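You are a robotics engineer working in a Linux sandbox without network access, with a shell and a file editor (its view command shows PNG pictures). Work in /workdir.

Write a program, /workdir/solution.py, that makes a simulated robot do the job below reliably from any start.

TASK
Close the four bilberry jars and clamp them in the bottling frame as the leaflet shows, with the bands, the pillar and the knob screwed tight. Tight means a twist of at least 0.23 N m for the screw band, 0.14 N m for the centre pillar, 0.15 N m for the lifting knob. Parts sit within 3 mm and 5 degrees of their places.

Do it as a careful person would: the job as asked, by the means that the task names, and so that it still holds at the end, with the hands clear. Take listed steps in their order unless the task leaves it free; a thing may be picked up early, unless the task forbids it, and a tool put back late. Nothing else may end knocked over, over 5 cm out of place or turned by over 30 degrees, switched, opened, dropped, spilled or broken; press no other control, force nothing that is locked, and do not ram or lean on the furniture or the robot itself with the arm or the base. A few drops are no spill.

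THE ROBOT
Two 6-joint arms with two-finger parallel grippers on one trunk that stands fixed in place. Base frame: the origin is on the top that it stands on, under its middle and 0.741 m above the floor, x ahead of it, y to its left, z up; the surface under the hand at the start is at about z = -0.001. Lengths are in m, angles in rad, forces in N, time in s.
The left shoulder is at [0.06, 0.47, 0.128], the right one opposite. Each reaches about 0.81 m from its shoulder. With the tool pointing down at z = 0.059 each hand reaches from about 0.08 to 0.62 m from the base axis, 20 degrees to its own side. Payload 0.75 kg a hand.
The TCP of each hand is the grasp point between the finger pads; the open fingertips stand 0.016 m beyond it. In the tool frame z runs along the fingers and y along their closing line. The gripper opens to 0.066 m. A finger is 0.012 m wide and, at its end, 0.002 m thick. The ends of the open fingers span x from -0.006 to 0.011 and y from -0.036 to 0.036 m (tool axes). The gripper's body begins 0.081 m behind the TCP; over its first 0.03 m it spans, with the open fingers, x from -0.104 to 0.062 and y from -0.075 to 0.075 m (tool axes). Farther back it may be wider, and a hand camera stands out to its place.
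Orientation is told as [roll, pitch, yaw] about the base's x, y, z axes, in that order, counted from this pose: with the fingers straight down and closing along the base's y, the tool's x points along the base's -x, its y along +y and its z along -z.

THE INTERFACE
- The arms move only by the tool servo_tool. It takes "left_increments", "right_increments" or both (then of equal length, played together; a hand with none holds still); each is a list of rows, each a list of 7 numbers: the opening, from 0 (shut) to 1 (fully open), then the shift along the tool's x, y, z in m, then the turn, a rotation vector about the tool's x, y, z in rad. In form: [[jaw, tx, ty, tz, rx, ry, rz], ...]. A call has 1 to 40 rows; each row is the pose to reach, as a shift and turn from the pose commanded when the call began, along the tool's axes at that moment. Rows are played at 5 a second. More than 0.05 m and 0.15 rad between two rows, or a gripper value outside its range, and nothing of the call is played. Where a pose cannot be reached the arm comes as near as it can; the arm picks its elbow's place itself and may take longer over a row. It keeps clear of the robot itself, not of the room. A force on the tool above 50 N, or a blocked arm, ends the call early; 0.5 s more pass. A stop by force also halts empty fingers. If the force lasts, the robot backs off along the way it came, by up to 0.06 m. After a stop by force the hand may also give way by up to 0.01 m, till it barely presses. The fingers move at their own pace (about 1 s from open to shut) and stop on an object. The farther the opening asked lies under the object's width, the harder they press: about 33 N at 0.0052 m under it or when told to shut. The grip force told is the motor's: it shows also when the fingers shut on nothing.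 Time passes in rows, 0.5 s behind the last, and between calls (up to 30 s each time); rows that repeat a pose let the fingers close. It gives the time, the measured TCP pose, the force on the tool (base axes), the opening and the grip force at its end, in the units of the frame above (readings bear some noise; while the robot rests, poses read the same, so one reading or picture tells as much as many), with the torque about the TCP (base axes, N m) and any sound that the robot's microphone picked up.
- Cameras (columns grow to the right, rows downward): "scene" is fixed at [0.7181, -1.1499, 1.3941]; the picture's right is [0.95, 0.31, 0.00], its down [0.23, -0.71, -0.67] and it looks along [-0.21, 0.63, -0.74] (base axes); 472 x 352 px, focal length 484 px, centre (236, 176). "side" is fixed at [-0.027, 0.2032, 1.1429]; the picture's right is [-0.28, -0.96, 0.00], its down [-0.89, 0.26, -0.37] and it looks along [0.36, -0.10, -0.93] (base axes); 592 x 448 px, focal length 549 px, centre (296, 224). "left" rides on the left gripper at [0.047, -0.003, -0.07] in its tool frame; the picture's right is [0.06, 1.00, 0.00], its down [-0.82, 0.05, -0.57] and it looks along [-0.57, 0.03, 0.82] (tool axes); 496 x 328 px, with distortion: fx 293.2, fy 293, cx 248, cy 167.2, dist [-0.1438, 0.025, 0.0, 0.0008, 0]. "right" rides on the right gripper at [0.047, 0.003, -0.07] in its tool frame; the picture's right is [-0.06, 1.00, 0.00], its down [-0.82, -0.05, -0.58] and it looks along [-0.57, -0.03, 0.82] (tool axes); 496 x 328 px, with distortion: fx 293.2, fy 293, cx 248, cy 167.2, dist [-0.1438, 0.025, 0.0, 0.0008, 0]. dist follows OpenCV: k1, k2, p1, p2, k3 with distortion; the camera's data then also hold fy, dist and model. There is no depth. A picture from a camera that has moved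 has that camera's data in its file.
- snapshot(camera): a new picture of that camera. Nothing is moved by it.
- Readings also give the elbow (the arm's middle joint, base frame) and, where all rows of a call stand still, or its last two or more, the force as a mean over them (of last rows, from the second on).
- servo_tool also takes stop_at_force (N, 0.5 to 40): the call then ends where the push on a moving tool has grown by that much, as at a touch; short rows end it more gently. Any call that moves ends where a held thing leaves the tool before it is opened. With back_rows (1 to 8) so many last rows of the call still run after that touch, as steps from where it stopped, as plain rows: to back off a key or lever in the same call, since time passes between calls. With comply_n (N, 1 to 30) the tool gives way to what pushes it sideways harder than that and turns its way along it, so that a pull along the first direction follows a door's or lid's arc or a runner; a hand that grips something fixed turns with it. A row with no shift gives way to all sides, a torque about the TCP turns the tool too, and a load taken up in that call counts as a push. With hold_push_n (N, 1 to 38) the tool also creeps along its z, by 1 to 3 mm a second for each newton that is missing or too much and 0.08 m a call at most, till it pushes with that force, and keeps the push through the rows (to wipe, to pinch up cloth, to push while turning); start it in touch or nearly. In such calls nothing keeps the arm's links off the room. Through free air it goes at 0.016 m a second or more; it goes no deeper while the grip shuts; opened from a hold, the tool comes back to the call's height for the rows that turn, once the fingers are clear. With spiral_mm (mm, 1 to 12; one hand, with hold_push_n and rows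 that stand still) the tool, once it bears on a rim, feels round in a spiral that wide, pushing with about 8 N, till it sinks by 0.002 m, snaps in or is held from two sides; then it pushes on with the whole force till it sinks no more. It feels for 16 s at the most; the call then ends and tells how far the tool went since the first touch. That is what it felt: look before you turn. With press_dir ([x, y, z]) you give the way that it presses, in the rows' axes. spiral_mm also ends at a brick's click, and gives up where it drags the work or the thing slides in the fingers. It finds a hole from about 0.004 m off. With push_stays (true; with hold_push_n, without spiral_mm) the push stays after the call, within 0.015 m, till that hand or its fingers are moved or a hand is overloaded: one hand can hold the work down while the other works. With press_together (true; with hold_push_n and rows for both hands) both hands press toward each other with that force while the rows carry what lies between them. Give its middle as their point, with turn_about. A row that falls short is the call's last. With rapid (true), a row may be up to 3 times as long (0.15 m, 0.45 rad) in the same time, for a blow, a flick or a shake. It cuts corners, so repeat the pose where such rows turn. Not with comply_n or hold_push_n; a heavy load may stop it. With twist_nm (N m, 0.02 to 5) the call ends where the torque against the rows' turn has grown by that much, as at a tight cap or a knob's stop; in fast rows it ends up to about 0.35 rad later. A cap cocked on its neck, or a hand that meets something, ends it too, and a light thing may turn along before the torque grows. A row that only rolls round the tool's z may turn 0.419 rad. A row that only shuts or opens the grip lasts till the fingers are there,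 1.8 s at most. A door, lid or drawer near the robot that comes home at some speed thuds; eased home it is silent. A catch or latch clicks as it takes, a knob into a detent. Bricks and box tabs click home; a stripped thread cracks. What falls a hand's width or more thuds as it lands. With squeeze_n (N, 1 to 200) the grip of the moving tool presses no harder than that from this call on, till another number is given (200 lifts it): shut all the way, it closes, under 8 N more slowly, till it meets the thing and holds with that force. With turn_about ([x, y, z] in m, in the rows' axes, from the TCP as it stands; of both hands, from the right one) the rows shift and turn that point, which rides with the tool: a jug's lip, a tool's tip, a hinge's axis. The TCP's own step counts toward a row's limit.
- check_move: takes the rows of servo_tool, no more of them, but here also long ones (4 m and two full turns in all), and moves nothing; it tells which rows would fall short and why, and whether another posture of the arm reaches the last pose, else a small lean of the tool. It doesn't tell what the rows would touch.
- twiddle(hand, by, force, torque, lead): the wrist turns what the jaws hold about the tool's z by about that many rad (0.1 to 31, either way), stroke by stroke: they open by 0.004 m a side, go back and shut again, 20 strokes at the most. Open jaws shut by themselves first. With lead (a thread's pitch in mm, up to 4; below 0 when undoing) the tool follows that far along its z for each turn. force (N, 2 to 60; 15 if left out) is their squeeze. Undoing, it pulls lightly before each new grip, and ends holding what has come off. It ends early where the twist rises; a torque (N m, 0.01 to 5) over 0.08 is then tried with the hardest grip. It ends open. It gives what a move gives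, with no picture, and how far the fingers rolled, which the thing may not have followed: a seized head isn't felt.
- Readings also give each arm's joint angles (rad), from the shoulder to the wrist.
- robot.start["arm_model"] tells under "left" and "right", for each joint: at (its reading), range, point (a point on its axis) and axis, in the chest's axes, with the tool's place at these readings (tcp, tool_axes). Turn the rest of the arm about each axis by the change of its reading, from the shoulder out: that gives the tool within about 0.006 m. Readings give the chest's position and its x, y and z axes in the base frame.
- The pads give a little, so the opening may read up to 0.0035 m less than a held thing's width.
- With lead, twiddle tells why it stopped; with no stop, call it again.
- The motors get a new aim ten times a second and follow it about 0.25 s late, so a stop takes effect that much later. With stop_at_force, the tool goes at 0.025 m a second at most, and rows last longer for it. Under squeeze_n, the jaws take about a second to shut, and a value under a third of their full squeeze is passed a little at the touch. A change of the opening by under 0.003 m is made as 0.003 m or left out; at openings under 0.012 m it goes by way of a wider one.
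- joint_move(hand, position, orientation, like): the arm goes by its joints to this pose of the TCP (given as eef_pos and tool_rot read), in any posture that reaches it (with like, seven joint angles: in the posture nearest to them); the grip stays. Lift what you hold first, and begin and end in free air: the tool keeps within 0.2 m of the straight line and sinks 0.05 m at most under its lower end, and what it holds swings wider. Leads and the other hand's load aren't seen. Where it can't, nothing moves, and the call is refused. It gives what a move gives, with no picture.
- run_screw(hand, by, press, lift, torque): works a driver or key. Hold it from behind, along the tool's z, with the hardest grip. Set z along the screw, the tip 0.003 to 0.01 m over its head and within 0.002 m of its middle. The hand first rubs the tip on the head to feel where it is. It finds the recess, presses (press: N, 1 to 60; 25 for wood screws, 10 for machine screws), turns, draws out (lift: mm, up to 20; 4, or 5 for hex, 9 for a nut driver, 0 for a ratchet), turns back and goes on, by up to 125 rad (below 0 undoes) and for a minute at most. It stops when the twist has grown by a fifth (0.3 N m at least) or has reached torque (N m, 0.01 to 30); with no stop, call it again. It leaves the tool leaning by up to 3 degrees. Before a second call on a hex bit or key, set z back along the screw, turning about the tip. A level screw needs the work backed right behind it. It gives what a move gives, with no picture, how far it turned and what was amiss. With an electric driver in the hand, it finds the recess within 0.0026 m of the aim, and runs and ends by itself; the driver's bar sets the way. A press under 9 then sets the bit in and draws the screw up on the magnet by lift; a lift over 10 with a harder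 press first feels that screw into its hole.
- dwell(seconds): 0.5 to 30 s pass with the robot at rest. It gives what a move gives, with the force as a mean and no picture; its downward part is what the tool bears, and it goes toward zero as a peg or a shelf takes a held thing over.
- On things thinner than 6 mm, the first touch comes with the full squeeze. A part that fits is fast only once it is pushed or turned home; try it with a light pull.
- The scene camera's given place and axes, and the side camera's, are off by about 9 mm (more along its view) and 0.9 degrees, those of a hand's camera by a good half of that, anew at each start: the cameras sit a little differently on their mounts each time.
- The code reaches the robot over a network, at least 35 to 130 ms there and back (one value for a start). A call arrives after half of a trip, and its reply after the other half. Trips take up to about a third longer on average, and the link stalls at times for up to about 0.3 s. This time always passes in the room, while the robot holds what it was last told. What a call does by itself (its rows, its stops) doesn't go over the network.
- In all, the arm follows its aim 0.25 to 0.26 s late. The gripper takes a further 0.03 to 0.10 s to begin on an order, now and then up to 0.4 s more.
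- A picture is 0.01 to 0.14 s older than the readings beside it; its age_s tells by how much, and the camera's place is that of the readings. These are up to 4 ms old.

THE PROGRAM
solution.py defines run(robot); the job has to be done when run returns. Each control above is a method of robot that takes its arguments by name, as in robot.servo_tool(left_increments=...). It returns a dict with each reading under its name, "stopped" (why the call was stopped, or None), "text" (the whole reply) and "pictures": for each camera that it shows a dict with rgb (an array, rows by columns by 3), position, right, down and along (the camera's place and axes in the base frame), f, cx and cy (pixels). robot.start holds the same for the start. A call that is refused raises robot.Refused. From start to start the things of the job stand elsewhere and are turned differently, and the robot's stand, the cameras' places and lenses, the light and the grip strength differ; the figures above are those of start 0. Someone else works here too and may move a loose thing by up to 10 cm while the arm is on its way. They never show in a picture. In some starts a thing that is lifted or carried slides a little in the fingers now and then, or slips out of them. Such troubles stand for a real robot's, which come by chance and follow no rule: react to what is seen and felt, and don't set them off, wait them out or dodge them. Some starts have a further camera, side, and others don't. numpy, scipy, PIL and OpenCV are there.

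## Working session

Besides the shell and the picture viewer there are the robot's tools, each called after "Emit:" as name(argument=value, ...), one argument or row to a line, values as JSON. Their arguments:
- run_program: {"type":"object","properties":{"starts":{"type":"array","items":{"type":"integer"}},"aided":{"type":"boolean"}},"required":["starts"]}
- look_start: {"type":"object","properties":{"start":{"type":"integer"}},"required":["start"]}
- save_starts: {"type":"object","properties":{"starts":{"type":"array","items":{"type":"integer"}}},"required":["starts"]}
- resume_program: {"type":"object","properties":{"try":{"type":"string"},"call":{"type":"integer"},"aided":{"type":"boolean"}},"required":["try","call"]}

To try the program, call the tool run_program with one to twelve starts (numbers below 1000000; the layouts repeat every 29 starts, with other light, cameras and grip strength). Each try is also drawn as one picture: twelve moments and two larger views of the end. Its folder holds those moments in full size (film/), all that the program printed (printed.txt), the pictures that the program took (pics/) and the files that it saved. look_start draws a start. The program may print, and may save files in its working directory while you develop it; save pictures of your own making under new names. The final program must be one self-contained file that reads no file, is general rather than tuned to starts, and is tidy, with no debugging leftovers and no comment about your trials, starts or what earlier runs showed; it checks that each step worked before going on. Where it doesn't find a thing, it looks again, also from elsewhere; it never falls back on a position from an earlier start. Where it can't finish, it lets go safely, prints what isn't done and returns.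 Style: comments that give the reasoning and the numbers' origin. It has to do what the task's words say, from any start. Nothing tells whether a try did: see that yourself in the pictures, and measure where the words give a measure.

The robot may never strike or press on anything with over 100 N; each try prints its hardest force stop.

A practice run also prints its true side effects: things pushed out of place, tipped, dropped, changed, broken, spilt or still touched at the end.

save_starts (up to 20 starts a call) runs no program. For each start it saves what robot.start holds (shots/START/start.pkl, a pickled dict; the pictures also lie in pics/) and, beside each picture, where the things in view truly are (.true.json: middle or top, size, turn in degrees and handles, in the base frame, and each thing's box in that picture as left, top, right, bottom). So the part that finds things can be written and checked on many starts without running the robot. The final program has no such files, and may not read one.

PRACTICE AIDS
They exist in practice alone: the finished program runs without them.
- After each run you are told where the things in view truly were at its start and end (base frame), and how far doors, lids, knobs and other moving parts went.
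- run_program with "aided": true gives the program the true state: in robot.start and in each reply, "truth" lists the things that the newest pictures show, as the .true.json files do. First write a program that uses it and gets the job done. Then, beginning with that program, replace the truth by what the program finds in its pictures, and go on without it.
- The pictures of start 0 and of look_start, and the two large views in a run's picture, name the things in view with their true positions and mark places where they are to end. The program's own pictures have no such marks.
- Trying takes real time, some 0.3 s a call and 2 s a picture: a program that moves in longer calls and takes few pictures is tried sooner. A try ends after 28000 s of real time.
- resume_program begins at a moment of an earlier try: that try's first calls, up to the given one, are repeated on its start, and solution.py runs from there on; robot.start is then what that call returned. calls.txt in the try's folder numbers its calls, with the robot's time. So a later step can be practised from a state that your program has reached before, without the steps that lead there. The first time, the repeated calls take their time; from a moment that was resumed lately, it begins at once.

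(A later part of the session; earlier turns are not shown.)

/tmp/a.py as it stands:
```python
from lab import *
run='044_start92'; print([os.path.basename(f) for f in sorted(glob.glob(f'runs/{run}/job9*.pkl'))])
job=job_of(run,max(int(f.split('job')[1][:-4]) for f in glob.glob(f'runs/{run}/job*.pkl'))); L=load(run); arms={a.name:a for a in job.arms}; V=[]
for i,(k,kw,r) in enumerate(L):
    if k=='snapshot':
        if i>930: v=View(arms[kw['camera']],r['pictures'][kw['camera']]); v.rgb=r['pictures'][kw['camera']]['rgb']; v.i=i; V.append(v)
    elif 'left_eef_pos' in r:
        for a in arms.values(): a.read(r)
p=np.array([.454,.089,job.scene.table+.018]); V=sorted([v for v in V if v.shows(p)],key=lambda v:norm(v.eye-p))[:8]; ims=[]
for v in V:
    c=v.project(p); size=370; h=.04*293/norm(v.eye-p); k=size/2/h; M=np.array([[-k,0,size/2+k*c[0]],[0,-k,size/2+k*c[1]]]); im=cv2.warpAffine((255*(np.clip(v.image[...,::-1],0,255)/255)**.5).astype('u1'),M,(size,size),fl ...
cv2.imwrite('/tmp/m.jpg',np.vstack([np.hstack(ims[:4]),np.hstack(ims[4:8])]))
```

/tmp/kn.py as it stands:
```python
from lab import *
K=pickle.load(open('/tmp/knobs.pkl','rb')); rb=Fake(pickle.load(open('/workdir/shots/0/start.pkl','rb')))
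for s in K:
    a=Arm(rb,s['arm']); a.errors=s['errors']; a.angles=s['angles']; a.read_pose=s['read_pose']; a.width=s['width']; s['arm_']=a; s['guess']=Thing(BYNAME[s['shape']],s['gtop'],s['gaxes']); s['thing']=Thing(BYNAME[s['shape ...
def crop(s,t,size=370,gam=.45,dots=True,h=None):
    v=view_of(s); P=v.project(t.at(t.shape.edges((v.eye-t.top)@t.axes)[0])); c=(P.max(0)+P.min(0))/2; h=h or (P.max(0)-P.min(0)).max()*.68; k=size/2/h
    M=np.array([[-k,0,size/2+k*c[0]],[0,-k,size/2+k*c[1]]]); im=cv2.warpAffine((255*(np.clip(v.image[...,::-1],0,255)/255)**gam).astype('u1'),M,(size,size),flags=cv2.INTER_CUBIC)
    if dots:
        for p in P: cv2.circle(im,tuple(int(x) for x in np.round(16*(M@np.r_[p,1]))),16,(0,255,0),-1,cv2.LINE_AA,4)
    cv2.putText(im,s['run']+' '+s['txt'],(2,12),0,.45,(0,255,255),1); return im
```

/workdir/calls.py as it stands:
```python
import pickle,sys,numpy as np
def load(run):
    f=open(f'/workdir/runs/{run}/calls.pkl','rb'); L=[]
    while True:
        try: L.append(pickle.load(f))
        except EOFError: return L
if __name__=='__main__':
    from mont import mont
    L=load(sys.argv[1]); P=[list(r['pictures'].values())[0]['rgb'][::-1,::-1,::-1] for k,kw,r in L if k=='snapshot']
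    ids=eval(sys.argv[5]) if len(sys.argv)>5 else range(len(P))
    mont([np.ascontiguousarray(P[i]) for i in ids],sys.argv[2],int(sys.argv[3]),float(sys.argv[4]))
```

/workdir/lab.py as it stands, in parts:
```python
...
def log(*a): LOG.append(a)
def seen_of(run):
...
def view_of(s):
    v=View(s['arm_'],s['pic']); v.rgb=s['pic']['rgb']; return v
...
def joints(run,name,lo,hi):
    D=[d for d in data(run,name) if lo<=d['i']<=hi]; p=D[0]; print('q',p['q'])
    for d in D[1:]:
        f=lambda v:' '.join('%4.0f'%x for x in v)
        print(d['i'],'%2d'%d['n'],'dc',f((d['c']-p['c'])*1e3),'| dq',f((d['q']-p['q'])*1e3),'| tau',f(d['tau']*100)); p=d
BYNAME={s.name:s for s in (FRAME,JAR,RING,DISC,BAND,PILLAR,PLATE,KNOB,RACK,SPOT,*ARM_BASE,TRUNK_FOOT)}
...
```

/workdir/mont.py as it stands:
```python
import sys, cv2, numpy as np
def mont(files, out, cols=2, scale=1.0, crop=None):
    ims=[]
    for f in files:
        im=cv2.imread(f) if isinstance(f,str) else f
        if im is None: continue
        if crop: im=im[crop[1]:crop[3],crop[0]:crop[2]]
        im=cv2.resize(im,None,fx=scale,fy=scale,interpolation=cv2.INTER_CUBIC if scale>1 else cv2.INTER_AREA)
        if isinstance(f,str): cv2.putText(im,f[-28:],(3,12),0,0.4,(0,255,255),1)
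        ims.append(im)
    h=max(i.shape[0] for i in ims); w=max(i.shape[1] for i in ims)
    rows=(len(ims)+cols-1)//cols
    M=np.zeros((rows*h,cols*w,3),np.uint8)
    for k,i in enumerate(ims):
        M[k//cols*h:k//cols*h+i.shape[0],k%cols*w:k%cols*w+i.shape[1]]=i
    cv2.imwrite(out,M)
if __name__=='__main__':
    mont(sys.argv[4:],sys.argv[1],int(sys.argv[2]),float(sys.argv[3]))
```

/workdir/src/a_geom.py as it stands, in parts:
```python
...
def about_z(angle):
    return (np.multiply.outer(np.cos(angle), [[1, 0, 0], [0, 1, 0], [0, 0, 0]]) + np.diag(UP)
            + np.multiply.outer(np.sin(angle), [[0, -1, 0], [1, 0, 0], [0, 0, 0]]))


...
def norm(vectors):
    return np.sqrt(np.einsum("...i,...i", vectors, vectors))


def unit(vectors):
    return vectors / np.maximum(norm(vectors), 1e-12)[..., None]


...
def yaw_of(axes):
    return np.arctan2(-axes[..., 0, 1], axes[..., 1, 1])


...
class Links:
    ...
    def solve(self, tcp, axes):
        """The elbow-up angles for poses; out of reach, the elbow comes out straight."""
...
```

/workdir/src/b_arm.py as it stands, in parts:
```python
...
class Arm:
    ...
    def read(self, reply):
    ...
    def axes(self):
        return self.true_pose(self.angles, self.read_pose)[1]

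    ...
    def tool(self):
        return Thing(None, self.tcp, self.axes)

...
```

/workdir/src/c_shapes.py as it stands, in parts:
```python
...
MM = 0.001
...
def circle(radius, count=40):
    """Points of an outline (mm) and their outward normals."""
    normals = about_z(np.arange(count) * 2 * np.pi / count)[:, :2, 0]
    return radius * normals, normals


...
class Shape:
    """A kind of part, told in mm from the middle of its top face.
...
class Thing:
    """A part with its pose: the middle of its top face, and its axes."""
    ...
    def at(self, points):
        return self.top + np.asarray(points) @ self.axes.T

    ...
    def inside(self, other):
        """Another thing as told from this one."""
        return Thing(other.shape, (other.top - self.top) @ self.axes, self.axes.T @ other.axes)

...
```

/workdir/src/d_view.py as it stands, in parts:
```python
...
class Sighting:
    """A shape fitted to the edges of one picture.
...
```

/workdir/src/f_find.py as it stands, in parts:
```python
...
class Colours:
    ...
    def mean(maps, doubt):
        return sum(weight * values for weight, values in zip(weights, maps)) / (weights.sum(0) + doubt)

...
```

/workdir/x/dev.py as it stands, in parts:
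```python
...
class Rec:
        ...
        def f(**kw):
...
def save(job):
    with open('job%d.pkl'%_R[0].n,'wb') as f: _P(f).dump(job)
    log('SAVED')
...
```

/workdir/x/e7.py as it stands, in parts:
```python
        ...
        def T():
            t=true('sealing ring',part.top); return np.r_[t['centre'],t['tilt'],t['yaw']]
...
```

View /tmp/m.jpg

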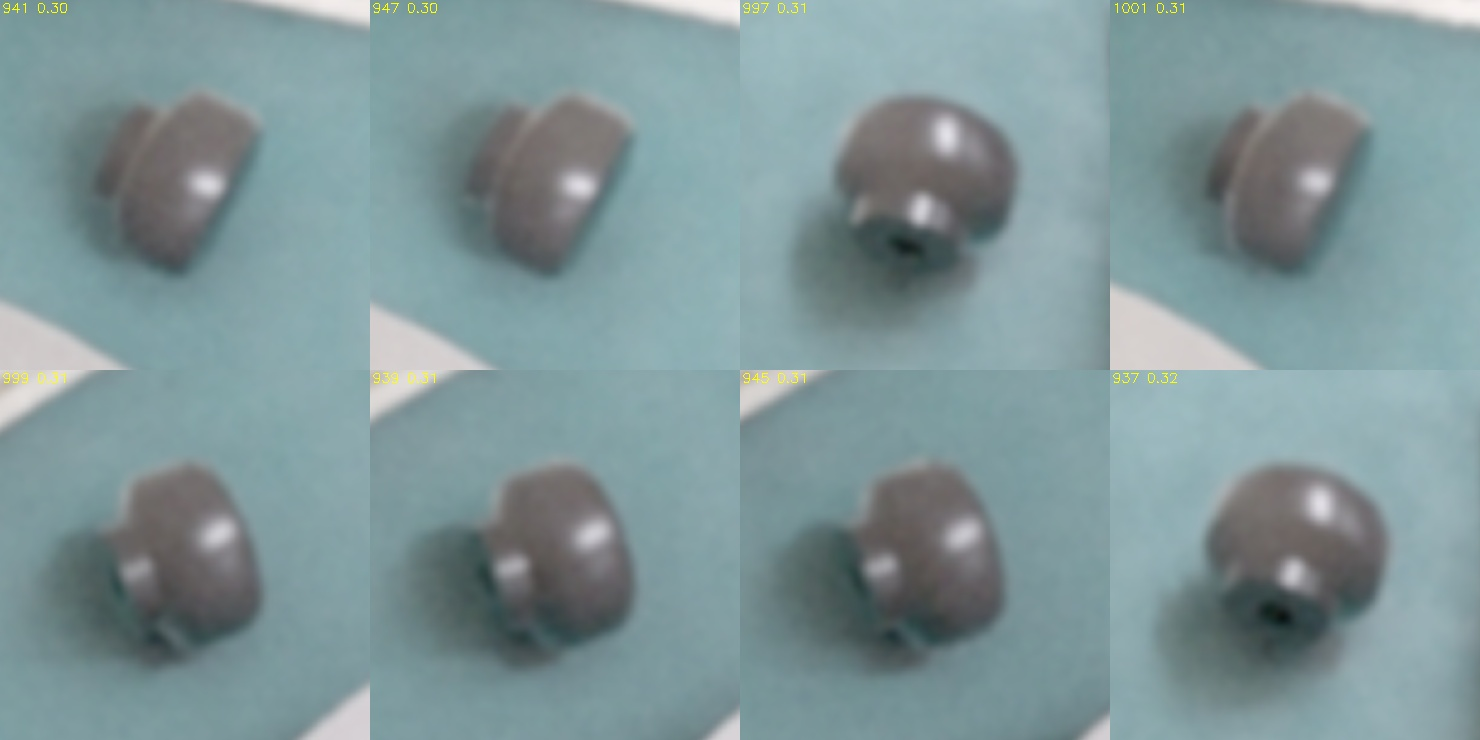

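```bash
cd /workdir && cat /tmp/kn.py - > /tmp/kn2.py <<'E'
class Hull(Shape):
    def __init__(s,prof):
        Shape.__init__(s,'lifting knob',38,25); s.skin=np.vstack([np.column_stack([circle(r,96)[0],np.full(96,-d)]) for r,d in prof])*MM
    def edges(s,eye):
        sight=unit(s.skin.mean(0)-eye); u=unit(np.cross(sight,[1,.3,.1])); across=circle(1,48)[0]@[u,np.cross(sight,u)]
        rays=s.skin-eye; picks=((rays@across.T)/(rays@sight)[:,None]).argmax(0); return s.skin[picks],np.cross(sight,across)
KK=[s for s in K if s['shape']=='lifting knob']
for s in KK: s['v']=view_of(s)
def resid(sh,S,zs):
    out=[]; sup=[]; dz=[]
    for s in S:
        v=s['v']; g=Thing(sh,s['gtop'],s['gaxes'])
        if s['txt']=='take': g.top[:2]=s['top'][:2]
        q=Sighting(v,g,[.002,.002 if s['txt']=='take' else .0005,zs,0,0,0],axes=v.tool); sup.append(q.support); dz.append((q.thing.top-g.top)@v.tool*1e3)
        if q.support<.4: continue
        t=q.thing; n=q.planes@v.axes.T; P=t.at(q.points); n*=np.sign(((P-t.at([0,0,-.008]))*n).sum(1))[:,None]
        out.append(np.c_[np.degrees(np.arcsin(n@t.axes[:,2])),((v.eye-P)*n).sum(1)*1e3,q.clear])
    X=np.vstack(out); X=X[X[:,2]>.25]; print('sup %.2f min %.2f'%(np.mean(sup),np.min(sup)),'d',np.mean(dz,0),np.std(dz,0))
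    print('  ',' '.join('%d:%.2f(%.2f)'%(a+5,np.median(X[m,1]),1.48*np.median(abs(X[m,1]-np.median(X[m,1])))) for a in range(-50,70,10) if (m:=(X[:,0]>=a)&(X[:,0]<a+10)).sum()>15))
    return np.array(dz)
TK=[s for s in KK if s['txt']=='take']; HD=[s for s in KK if s['txt']=='held']
E
cat /tmp/kn2.py - > /tmp/a.py <<'E'
for prof in ([(17.5,0),(19,3),(19,12),(17.5,16)],[(17,0),(19,3),(19,13),(17,16)]):
    print(prof); resid(Hull(prof),TK[0::2],1e-5); resid(Hull(prof),TK[1::2],1e-5); resid(Hull(prof),HD,.002)
E
python3 - < /tmp/a.py
```

```text
[(17.5, 0), (19, 3), (19, 12), (17.5, 16)]
sup 0.77 min 0.46 d [-0.19  0.13 -0.  ] [0.4  0.37 0.  ]
   -35:0.40(0.32) -25:0.25(0.27) -15:0.22(0.22) -5:0.13(0.23) 5:0.37(0.37) 15:0.29(0.29) 25:0.29(0.34) 35:0.31(0.31) 45:0.23(0.32)
sup 0.50 min 0.40 d [-0.68  0.15 -0.  ] [0.55 0.52 0.  ]
   -25:0.01(0.40) -15:0.15(0.26) -5:0.04(0.21) 5:0.13(0.29) 15:0.15(0.27) 25:0.10(0.18) 35:0.05(0.17) 45:-0.01(0.07)
sup 0.88 min 0.62 d [ 2.02  0.02 -3.68] [0.59 0.3  1.08]
   -25:0.10(0.09) -15:0.07(0.08) -5:-0.08(0.11) 5:0.03(0.14) 15:-0.07(0.13) 25:-0.11(0.06) 35:0.00(0.07) 45:0.10(0.05)
[(17, 0), (19, 3), (19, 13), (17, 16)]
sup 0.77 min 0.46 d [-0.51  0.16 -0.  ] [0.42 0.33 0.  ]
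   -25:0.23(0.28) -15:0.13(0.21) -5:0.13(0.23) 5:0.43(0.37) 15:0.24(0.28) 25:0.15(0.27) 35:0.38(0.31) 45:0.05(0.12)
sup 0.51 min 0.44 d [-0.91  0.11 -0.  ] [0.77 0.39 0.  ]
   -25:-0.09(0.22) -15:0.05(0.18) -5:0.05(0.29) 5:0.14(0.33) 15:0.11(0.20) 25:0.01(0.15) 35:0.04(0.08) 45:-0.01(0.07)
sup 0.81 min 0.62 d [ 1.88  0.03 -4.18] [0.61 0.28 1.09]
   -25:0.09(0.05) -15:0.04(0.08) -5:-0.05(0.09) 5:0.01(0.16) 25:-0.35(0.08) 35:0.03(0.05) 45:0.04(0.03)
```

```bash
cd /workdir && cat /tmp/kn2.py - > /tmp/a.py <<'E'
sh=Hull([(18,0),(19.2,3),(19.2,12),(18,16)]); knots=np.arange(-50,71,10); rows=[]
for k,s in enumerate(KK):
    v=s['v']; g=Thing(sh,s['gtop'],s['gaxes'])
    if s['txt']=='take': g.top[:2]=s['top'][:2]
    q=Sighting(v,g,[.003,.002,.005,0,0,0],axes=v.tool)
    if q.support<.6: continue
    t=q.thing; n=q.planes@v.axes.T; P=t.at(q.points); n*=np.sign(((P-t.at([0,0,-.008]))*n).sum(1))[:,None]
    s['scale']=(norm(v.eye-g.top),norm(v.eye-t.top)); 
    rows.append((s,np.degrees(np.arcsin(n@g.axes[:,2])),((v.eye-g.top)*n).sum(1)*1e3,n@v.tool,q.clear))
for nm,S in (('t1',TK[0::2]),('t2',TK[1::2]),('held',HD)):
    X=np.array([s['scale'] for s in S if 'scale' in s])*1e3; print(nm,len(X),X.mean(0),(X[:,1]-X[:,0]).std(), np.mean([np.degrees(np.arccos(unit(s['v'].eye-s['gtop'])[2])) for s in S]))
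N=len(knots); x=np.zeros(N+3*len(rows))
for it in range(8):
    H=np.diag(np.r_[np.full(N,1e-6),np.concatenate([[1/1.**2,1/1.**2,1/1.**2] for r in rows])]); b=np.zeros(len(x))
    for j,(s,th,h,n,c) in enumerate(rows):
        A=np.zeros((len(th),len(x))); A[:,:N]=np.maximum(1-abs(th[:,None]-knots)/10,0); A[:,N+3*j:N+3*j+3]=n; sg=.3*s['scale'][0]/.293; w=c/(4*sg**2)/(1+(it>0)*((h-A@x)/sg/2)**2)
        H+=(A.T*w)@A; b+=(A.T*w)@h
    x=np.linalg.solve(H,b)
h=x[:N]; a=np.radians(knots); print(dict(zip(knots.tolist(),h.round(2).tolist())))
print([np.linalg.solve([[np.cos(a[i]),-np.sin(a[i])],[np.cos(a[i+1]),-np.sin(a[i+1])]],h[i:i+2]).round(1).tolist() for i in range(N-1)])
D=x[N:].reshape(-1,3); 
for t in('take','held'): m=[r[0]['txt']==t for r in rows]; print(t,D[m].mean(0),D[m].std(0))
E
python3 - < /tmp/a.py
```

```text
t1 43 [205.49 204.98] 1.41455908238531 31.459292747059145
t2 43 [106.53 105.53] 0.5339470619669274 28.842895705439513
held 32 [87.41 84.53] 0.9811322083935072 33.48769754302278
{-50: 18.26, -40: 23.2, -30: 23.04, -20: 22.06, -10: 20.77, 0: 19.36, 10: 18.86, 20: 17.42, 30: 16.1, 40: 14.78, 50: 12.88, 60: 10.39, 70: 0.0}
[[34.8, -5.3], [18.5, 14.1], [18.1, 14.6], [18.9, 12.7], [19.4, 9.8], [19.4, 1.2], [19.7, 3.3], [18.4, -0.3], [17.0, -2.7], [17.5, -2.1], [18.4, -1.4], [56.2, 20.5]]
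take [0.17 0.12 0.34] [0.3  0.28 0.63]
held [ 1.3   0.04 -0.95] [0.51 0.27 0.98]
```

```bash
cd /workdir && cat > /tmp/axis.py <<'E'
from lab import *
import re
X=[]
for d in sorted(sum((glob.glob('runs/%s*'%p) for p in sys.argv[1:]),[])):
    run=d[5:]; f=f'/tmp/ax_{run}.pkl'
    if not os.path.exists(f):
        L=load(run); S=seen_of(run); out=[]; first=False
        for l in open(d+'/log.txt'):
            if '=====' in l: first=True; st=0
            if 'STIR' in l: st+=1
            if ' pose ' in l: i0=int(l[:4]); po=np.array(re.findall(r'-?\d+\.?\d*(?:e[-+]\d+)?',l.split('pose')[1]),float)[:3]
            if 'stroke' in l and first:
                first=False; i1=int(l[:4]); turned=float(l.split()[2]); h=[s for s in S if s['txt']=='held' and s['call']<i0][-1]; a=h['arm_']; held=a.tool.inside(Thing(BYNAME[h['shape']],h['top'],h['axes']))
                a.read(L[i0][2]); T0=a.tool; a.read(L[i1][2]); T1=a.tool; z=held.top[2]+.007
                A=(T1.axes-T0.axes); p=np.linalg.solve(A[:2,:2],-(T1.top-T0.top+A[:,2]*z)[:2]); Y=about_z(yaw_of(T0.axes))
                inhand=(T0.at([*p,z])-T0.at(held.top))@Y*1e3
                out.append(dict(run=run,kind=h['shape'],turned=turned,inhand=inhand[:2],seat=inhand[:2]+po[:2],st=st,p=p,call=h['call']))
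        pickle.dump(out,open(f,'wb'))
    X+=pickle.load(open(f,'rb'))
for kind in ('screw band','centre pillar','lifting knob'):
    G=[x for x in X if x['kind']==kind and x['turned']>1.5]
    print(kind,len(G),*['%s %s %s'%(k,np.mean([x[k] for x in G],0),np.std([x[k] for x in G],0)) for k in('inhand','seat')])
for x in G: print(x['run'][-3:],x['st'],x['inhand'].round(1),x['seat'].round(1),end='; ')
E
python3 - 043 044 045 < /tmp/axis.py
```

```text
screw band 125 inhand [0.9  0.04] [0.51 0.34] seat [0.58 0.09] [0.87 0.69]
centre pillar 33 inhand [-0.01 -0.12] [0.24 0.2 ] seat [-0.89 -0.06] [0.57 0.36]
lifting knob 31 inhand [ 0.94 -0.04] [0.77 0.2 ] seat [ 1.08 -0.08] [0.63 0.44]
114 0 [ 0.3 -0.1] [ 1.4 -0.3]; t61 0 [0.4 0.3] [0.5 0.7]; t66 0 [0.5 0. ] [0.9 0.2]; t69 0 [0.3 0. ] [0.5 0.2]; t72 1 [-0.2 -0.4] [ 0.4 -0.9]; t74 0 [ 1.8 -0.2] [ 1.4 -0.5]; t82 0 [ 0.4 -0.1] [0.9 0.2]; t83 0 [1.7 0. ] [1.  0.3]; t84 0 [ 2.2 -0.3] [1.7 0.1]; t86 1 [1.7 0.3] [ 1.5 -0.1]; 100 0 [ 0.7 -0.2] [ 1.5 -0.3]; 104 1 [ 0.6 -0.2] [2.1 0.2]; 105 2 [2.2 0.1] [ 0.2 -0.6]; t87 0 [ 1.  -0.1] [1.6 0.6]; t88 0 [ 0.2 -0.3] [ 0.  -0.5]; t89 0 [1.4 0.4] [ 0.8 -0.6]; t91 0 [ 0.9 -0.2] [1.4 0. ]; t93 0 [ 0.4 -0.1] [ 1.5 -0.1]; t97 0 [ 0.4 -0.1] [ 1.2 -0.1]; t99 3 [ 2.2 -0. ] [2.1 0.2]; 116 0 [ 0.7 -0. ] [ 1.7 -0.8]; 118 0 [1.9 0.2] [ 1.1 -0.8]; 121 0 [0.2 0.2] [0.3 0.6]; 123 3 [1.7 0.3] [1.9 0.4]; 125 0 [ 0.5 -0.1] [ 1.  -0.1]; 128 3 [ 2.  -0.3] [2.  0.4]; 135 0 [ 0.4 -0.1] [ 0.5 -0.4]; 136 0 [0.8 0.1] [1.1 0.1]; 137 0 [ 0.5 -0.1] [ 0.4 -0.2]; 142 3 [-0.6  0.2] [-0.3 -0.6]; 143 3 [ 2.  -0.2] [1.  0.2]; 
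```

```bash
cd /workdir && cat > /tmp/a.py <<'E'
from lab import *
import re
out={}
for d in sorted(glob.glob('runs/04[345]_*')):
    run=d[5:]; on=False; I=[]; Z=[]
    for l in open(d+'/log.txt'):
        if '=====' in l: on='knob' in l; I=[]; Z=[]; J=None; k=None
        if on and ' pose ' in l: I.append(int(l[:4])); Z.append(float(re.findall(r'-?\d+\.?\d*',l.split('pose')[1])[2]))
        if on and 'lower' in l and J is None: J=int(l[:4])
        if on and 'stroke' in l and k is None: k=int(l[:4])
    if not(on and I and k): continue
    L=load(run); S=seen_of(run); h=[s for s in S if s['txt']=='held'][-1]; a=h['arm_']; T=[]
    for i in (J,I[0],I[-1],k): a.read(L[i][2]); T.append((a.tcp,a.axes))
    fr=[s for s in S if s['txt']=='frame'][-1]
    out[run]=dict(T=T,miss=Z[0]-Z[-1]>1.8 or run=='045_start142',frame=fr['top'],fs=(fr['support'],fr['seen']))
pickle.dump(out,open('/tmp/kT.pkl','wb'))
E
python3 - < /tmp/a.py; cat /tmp/kn2.py - > /tmp/kn3.py <<'E'
D=pickle.load(open('/tmp/kT.pkl','rb')); sh=Hull([(17.6,-1.8),(19.4,2),(19.4,10),(18.9,12.7),(18.2,14.4)])
for run,d in D.items():
    d['h']=h=[s for s in HD if s['run']==run][-1]; d['p']=[s for s in K if s['run']==run and s['txt']=='target'][-1]; v=h['v']; tool=Thing(None,v.tcp,v.tool)
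    q=Sighting(v,Thing(sh,h['gtop'],h['gaxes']),[.003,.0005,.004,0,0,0],axes=v.tool)
    d['knob']=dict(old=tool.inside(h['thing']),grip=tool.inside(h['guess']),hull=tool.inside(q.thing)); d['seat']=dict(plate=d['p']['top'],frame=d['frame'],guess=d['p']['gtop'])
def err(d,k,s,i): T=Thing(None,*d['T'][i]); return (T.at(d['knob'][k].foot)-d['seat'][s])@about_z(yaw_of(d['T'][0][1]))*1e3
def report(k,s):
    ok=[d for r,d in D.items() if r!='045_start142']; X=np.array([err(d,k,s,2) for d in ok]); F=np.array([err(d,k,s,1) for d in ok if not d['miss']])
    print(k,s,'engaged',X.mean(0),X.std(0),'hit x %.1f..%.1f'%(F[:,0].min(),F[:,0].max()),'miss',*[err(d,k,s,1)[:2].round(1) for d in D.values() if d['miss']])
E
cat /tmp/kn3.py - > /tmp/a.py <<'E'
for k in('old','grip','hull'):
    for s in('plate','frame','guess'): report(k,s)
E
python3 - < /tmp/a.py
```

```text
old plate engaged [ 0.1  -0.13  8.61] [0.66 0.6  1.07] hit x -0.8..1.2 miss [0.4 0.1] [-0.1  0.5] [ 0.5 -0.2] [0.5 0.3] [ 0.2 -0.3] [0.5 0.2] [-0.6  0.5]
old frame engaged [-0.17  0.05 95.27] [0.87 0.73 1.1 ] hit x -1.8..1.1 miss [1.3 0.6] [ 2.5 -1.4] [-0.7  0.3] [0.7 0.4] [-0.6 -0.4] [-0.4  1.2] [-1.9  1.1]
old guess engaged [-0.26 -0.1   8.27] [0.89 0.65 1.1 ] hit x -1.9..0.7 miss [1.4 0.7] [ 2.3 -1.5] [-1.  0.] [0.7 0.3] [-0.8 -0.5] [-0.6  0.9] [-2.2  0.8]
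grip plate engaged [ 0.6  -0.01  7.41] [0.82 0.72 1.32] hit x -1.2..1.7 miss [0.8 1.8] [ 0.6 -1.4] [ 0.6 -0.2] [3.1 0.9] [3.  0.6] [0.5 0.1] [ 2.3 -0.3]
grip frame engaged [ 0.33  0.17 94.07] [0.93 1.02 1.3 ] hit x -1.9..1.5 miss [1.6 2.3] [ 3.3 -3.3] [-0.6  0.2] [3.2 1. ] [2.2 0.5] [-0.4  1.1] [1.  0.3]
grip guess engaged [0.23 0.01 7.07] [0.91 0.98 1.3 ] hit x -1.9..1.3 miss [1.8 2.4] [ 3.  -3.4] [-0.9 -0. ] [3.2 0.9] [1.9 0.4] [-0.6  0.8] [ 0.8 -0. ]
hull plate engaged [-0.28  0.05  8.34] [0.77 0.69 0.89] hit x -2.7..1.2 miss [0.9 2.5] [ 0.2 -0.5] [-1.3  0.3] [1.5 0.4] [1.2 0.5] [-1.1 -0.8] [ 0.5 -0. ]
hull frame engaged [-0.55  0.23 95.  ] [1.16 0.96 0.85] hit x -3.4..1.4 miss [1.7 2.9] [ 2.9 -2.4] [-2.5  0.8] [1.7 0.6] [0.4 0.4] [-2.   0.2] [-0.7  0.6]
hull guess engaged [-0.65  0.08  8.  ] [1.19 0.94 0.85] hit x -3.3..1.6 miss [1.9 3.1] [ 2.6 -2.5] [-2.7  0.5] [1.7 0.5] [0.2 0.3] [-2.2 -0.1] [-1.   0.3]
```

```bash
cd /workdir && python3 - <<'E'
from lab import *
joints('045_start142','left',946,967)
from PIL import Image
im=Image.open('runs/045_start142/film.png'); im.crop((0,520,1280,1000)).save('/tmp/m.png')
E
```

```text
q [-0.94  0.93  0.44  0.04  1.75 -0.08]
947  9 dc   -1   20  -21    1   13    5 | dq    0    1    4   -1   -2   -0 | tau   -6  201   -6    3   19   -1
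948  5 dc   -0   36    0    0   -0   -0 | dq   -0    8    4   -2   -0   -0 | tau    7 -127   49    9  -19   -2
949  5 dc   -0   11    0    0   -0   -0 | dq    0   12   -9    0    4    0 | tau  -33 -126  -33    2    2   -3
950  3 dc   -0    5    0    0   -0   -0 | dq   -0   -0    1    0   -3   -0 | tau   47 -593 -387   -2   28    0
951 17 dc    0  -15   -0   -1    4    0 | dq    3   -1    1   -3    4    1 | tau    8  -33  -70   -4   19   -1
952  3 dc   -0    5    0    0   -0   -0 | dq   -0    1   -0    0   -3   -0 | tau    8  -85  -96   -4   23    3
953  3 dc   -0    5    0    0   -0   -0 | dq   -1   -1    1    1   -1   -1 | tau   -1 -354 -286    8   16   -0
954 17 dc    0   -5   -0   -3   -3   -0 | dq    1    2   -4   -2    2    2 | tau   -4  -43   45    3  -20    1
955  3 dc   -0    5    0    0   -0   -0 | dq   -0   -3    6    0   -5   -2 | tau   33 -412 -306    3   24    2
956 17 dc    0   -7   -0   -3    0   -0 | dq   -1    1   -3   -2    3   -0 | tau    4   41  -22    3   21   -0
957  3 dc   -0    5    0    0   -0   -0 | dq   -0   -2    4    0   -4   -0 | tau  -53 -287 -151    9  -16   -4
958  2 dc    0   -2   -0   -0    0    0 | dq    0    2   -4   -0    4    0 | tau  -43 -265 -117    8  -29    0
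959 28 dc   -0    1    0    0   -0 2650 | dq    1   -1    3    1   -2 2642 | tau   -2 -149 -134   -6   21   -1
960  2 dc    0  -21   -0   -0    0    0 | dq   -0    0   -1   -1    2    4 | tau   -6   74   17   -3  -11   -1
961  2 dc    0    0    0    0    0    0 | dq   -1   -4   12   -2  -10    3 | tau   10  146  -31   -2   23   -1
962 15 dc    0    0   -0    0    0 -5236 | dq   -0   -1  -11    1    9 -5231 | tau   13  109   44   -1   22    2
963  5 dc   -0   31    0    0   -0   -0 | dq    1    8   -1   -2    2    0 | tau   19 -114  -59    3   21    2
964  3 dc   -0    4    0    0   -0   -0 | dq    0   -0    1   -0   -6   -0 | tau  -19  -99  -76    1   22    2
965  3 dc   -0    3    0    0   -0   -0 | dq   -0    0    6    0   -2   -0 | tau  -18  -96  -72    3   15   -3
966  2 dc    0    0    0    0    0    0 | dq   -1    6   -0    1    4   -1 | tau  -31  -92   11    9   -8    2
967  2 dc    0  -20   -0   -0    0    0 | dq   -0    1   -2    1    0   -0 | tau   43   51   50   -2  -23   -4
```

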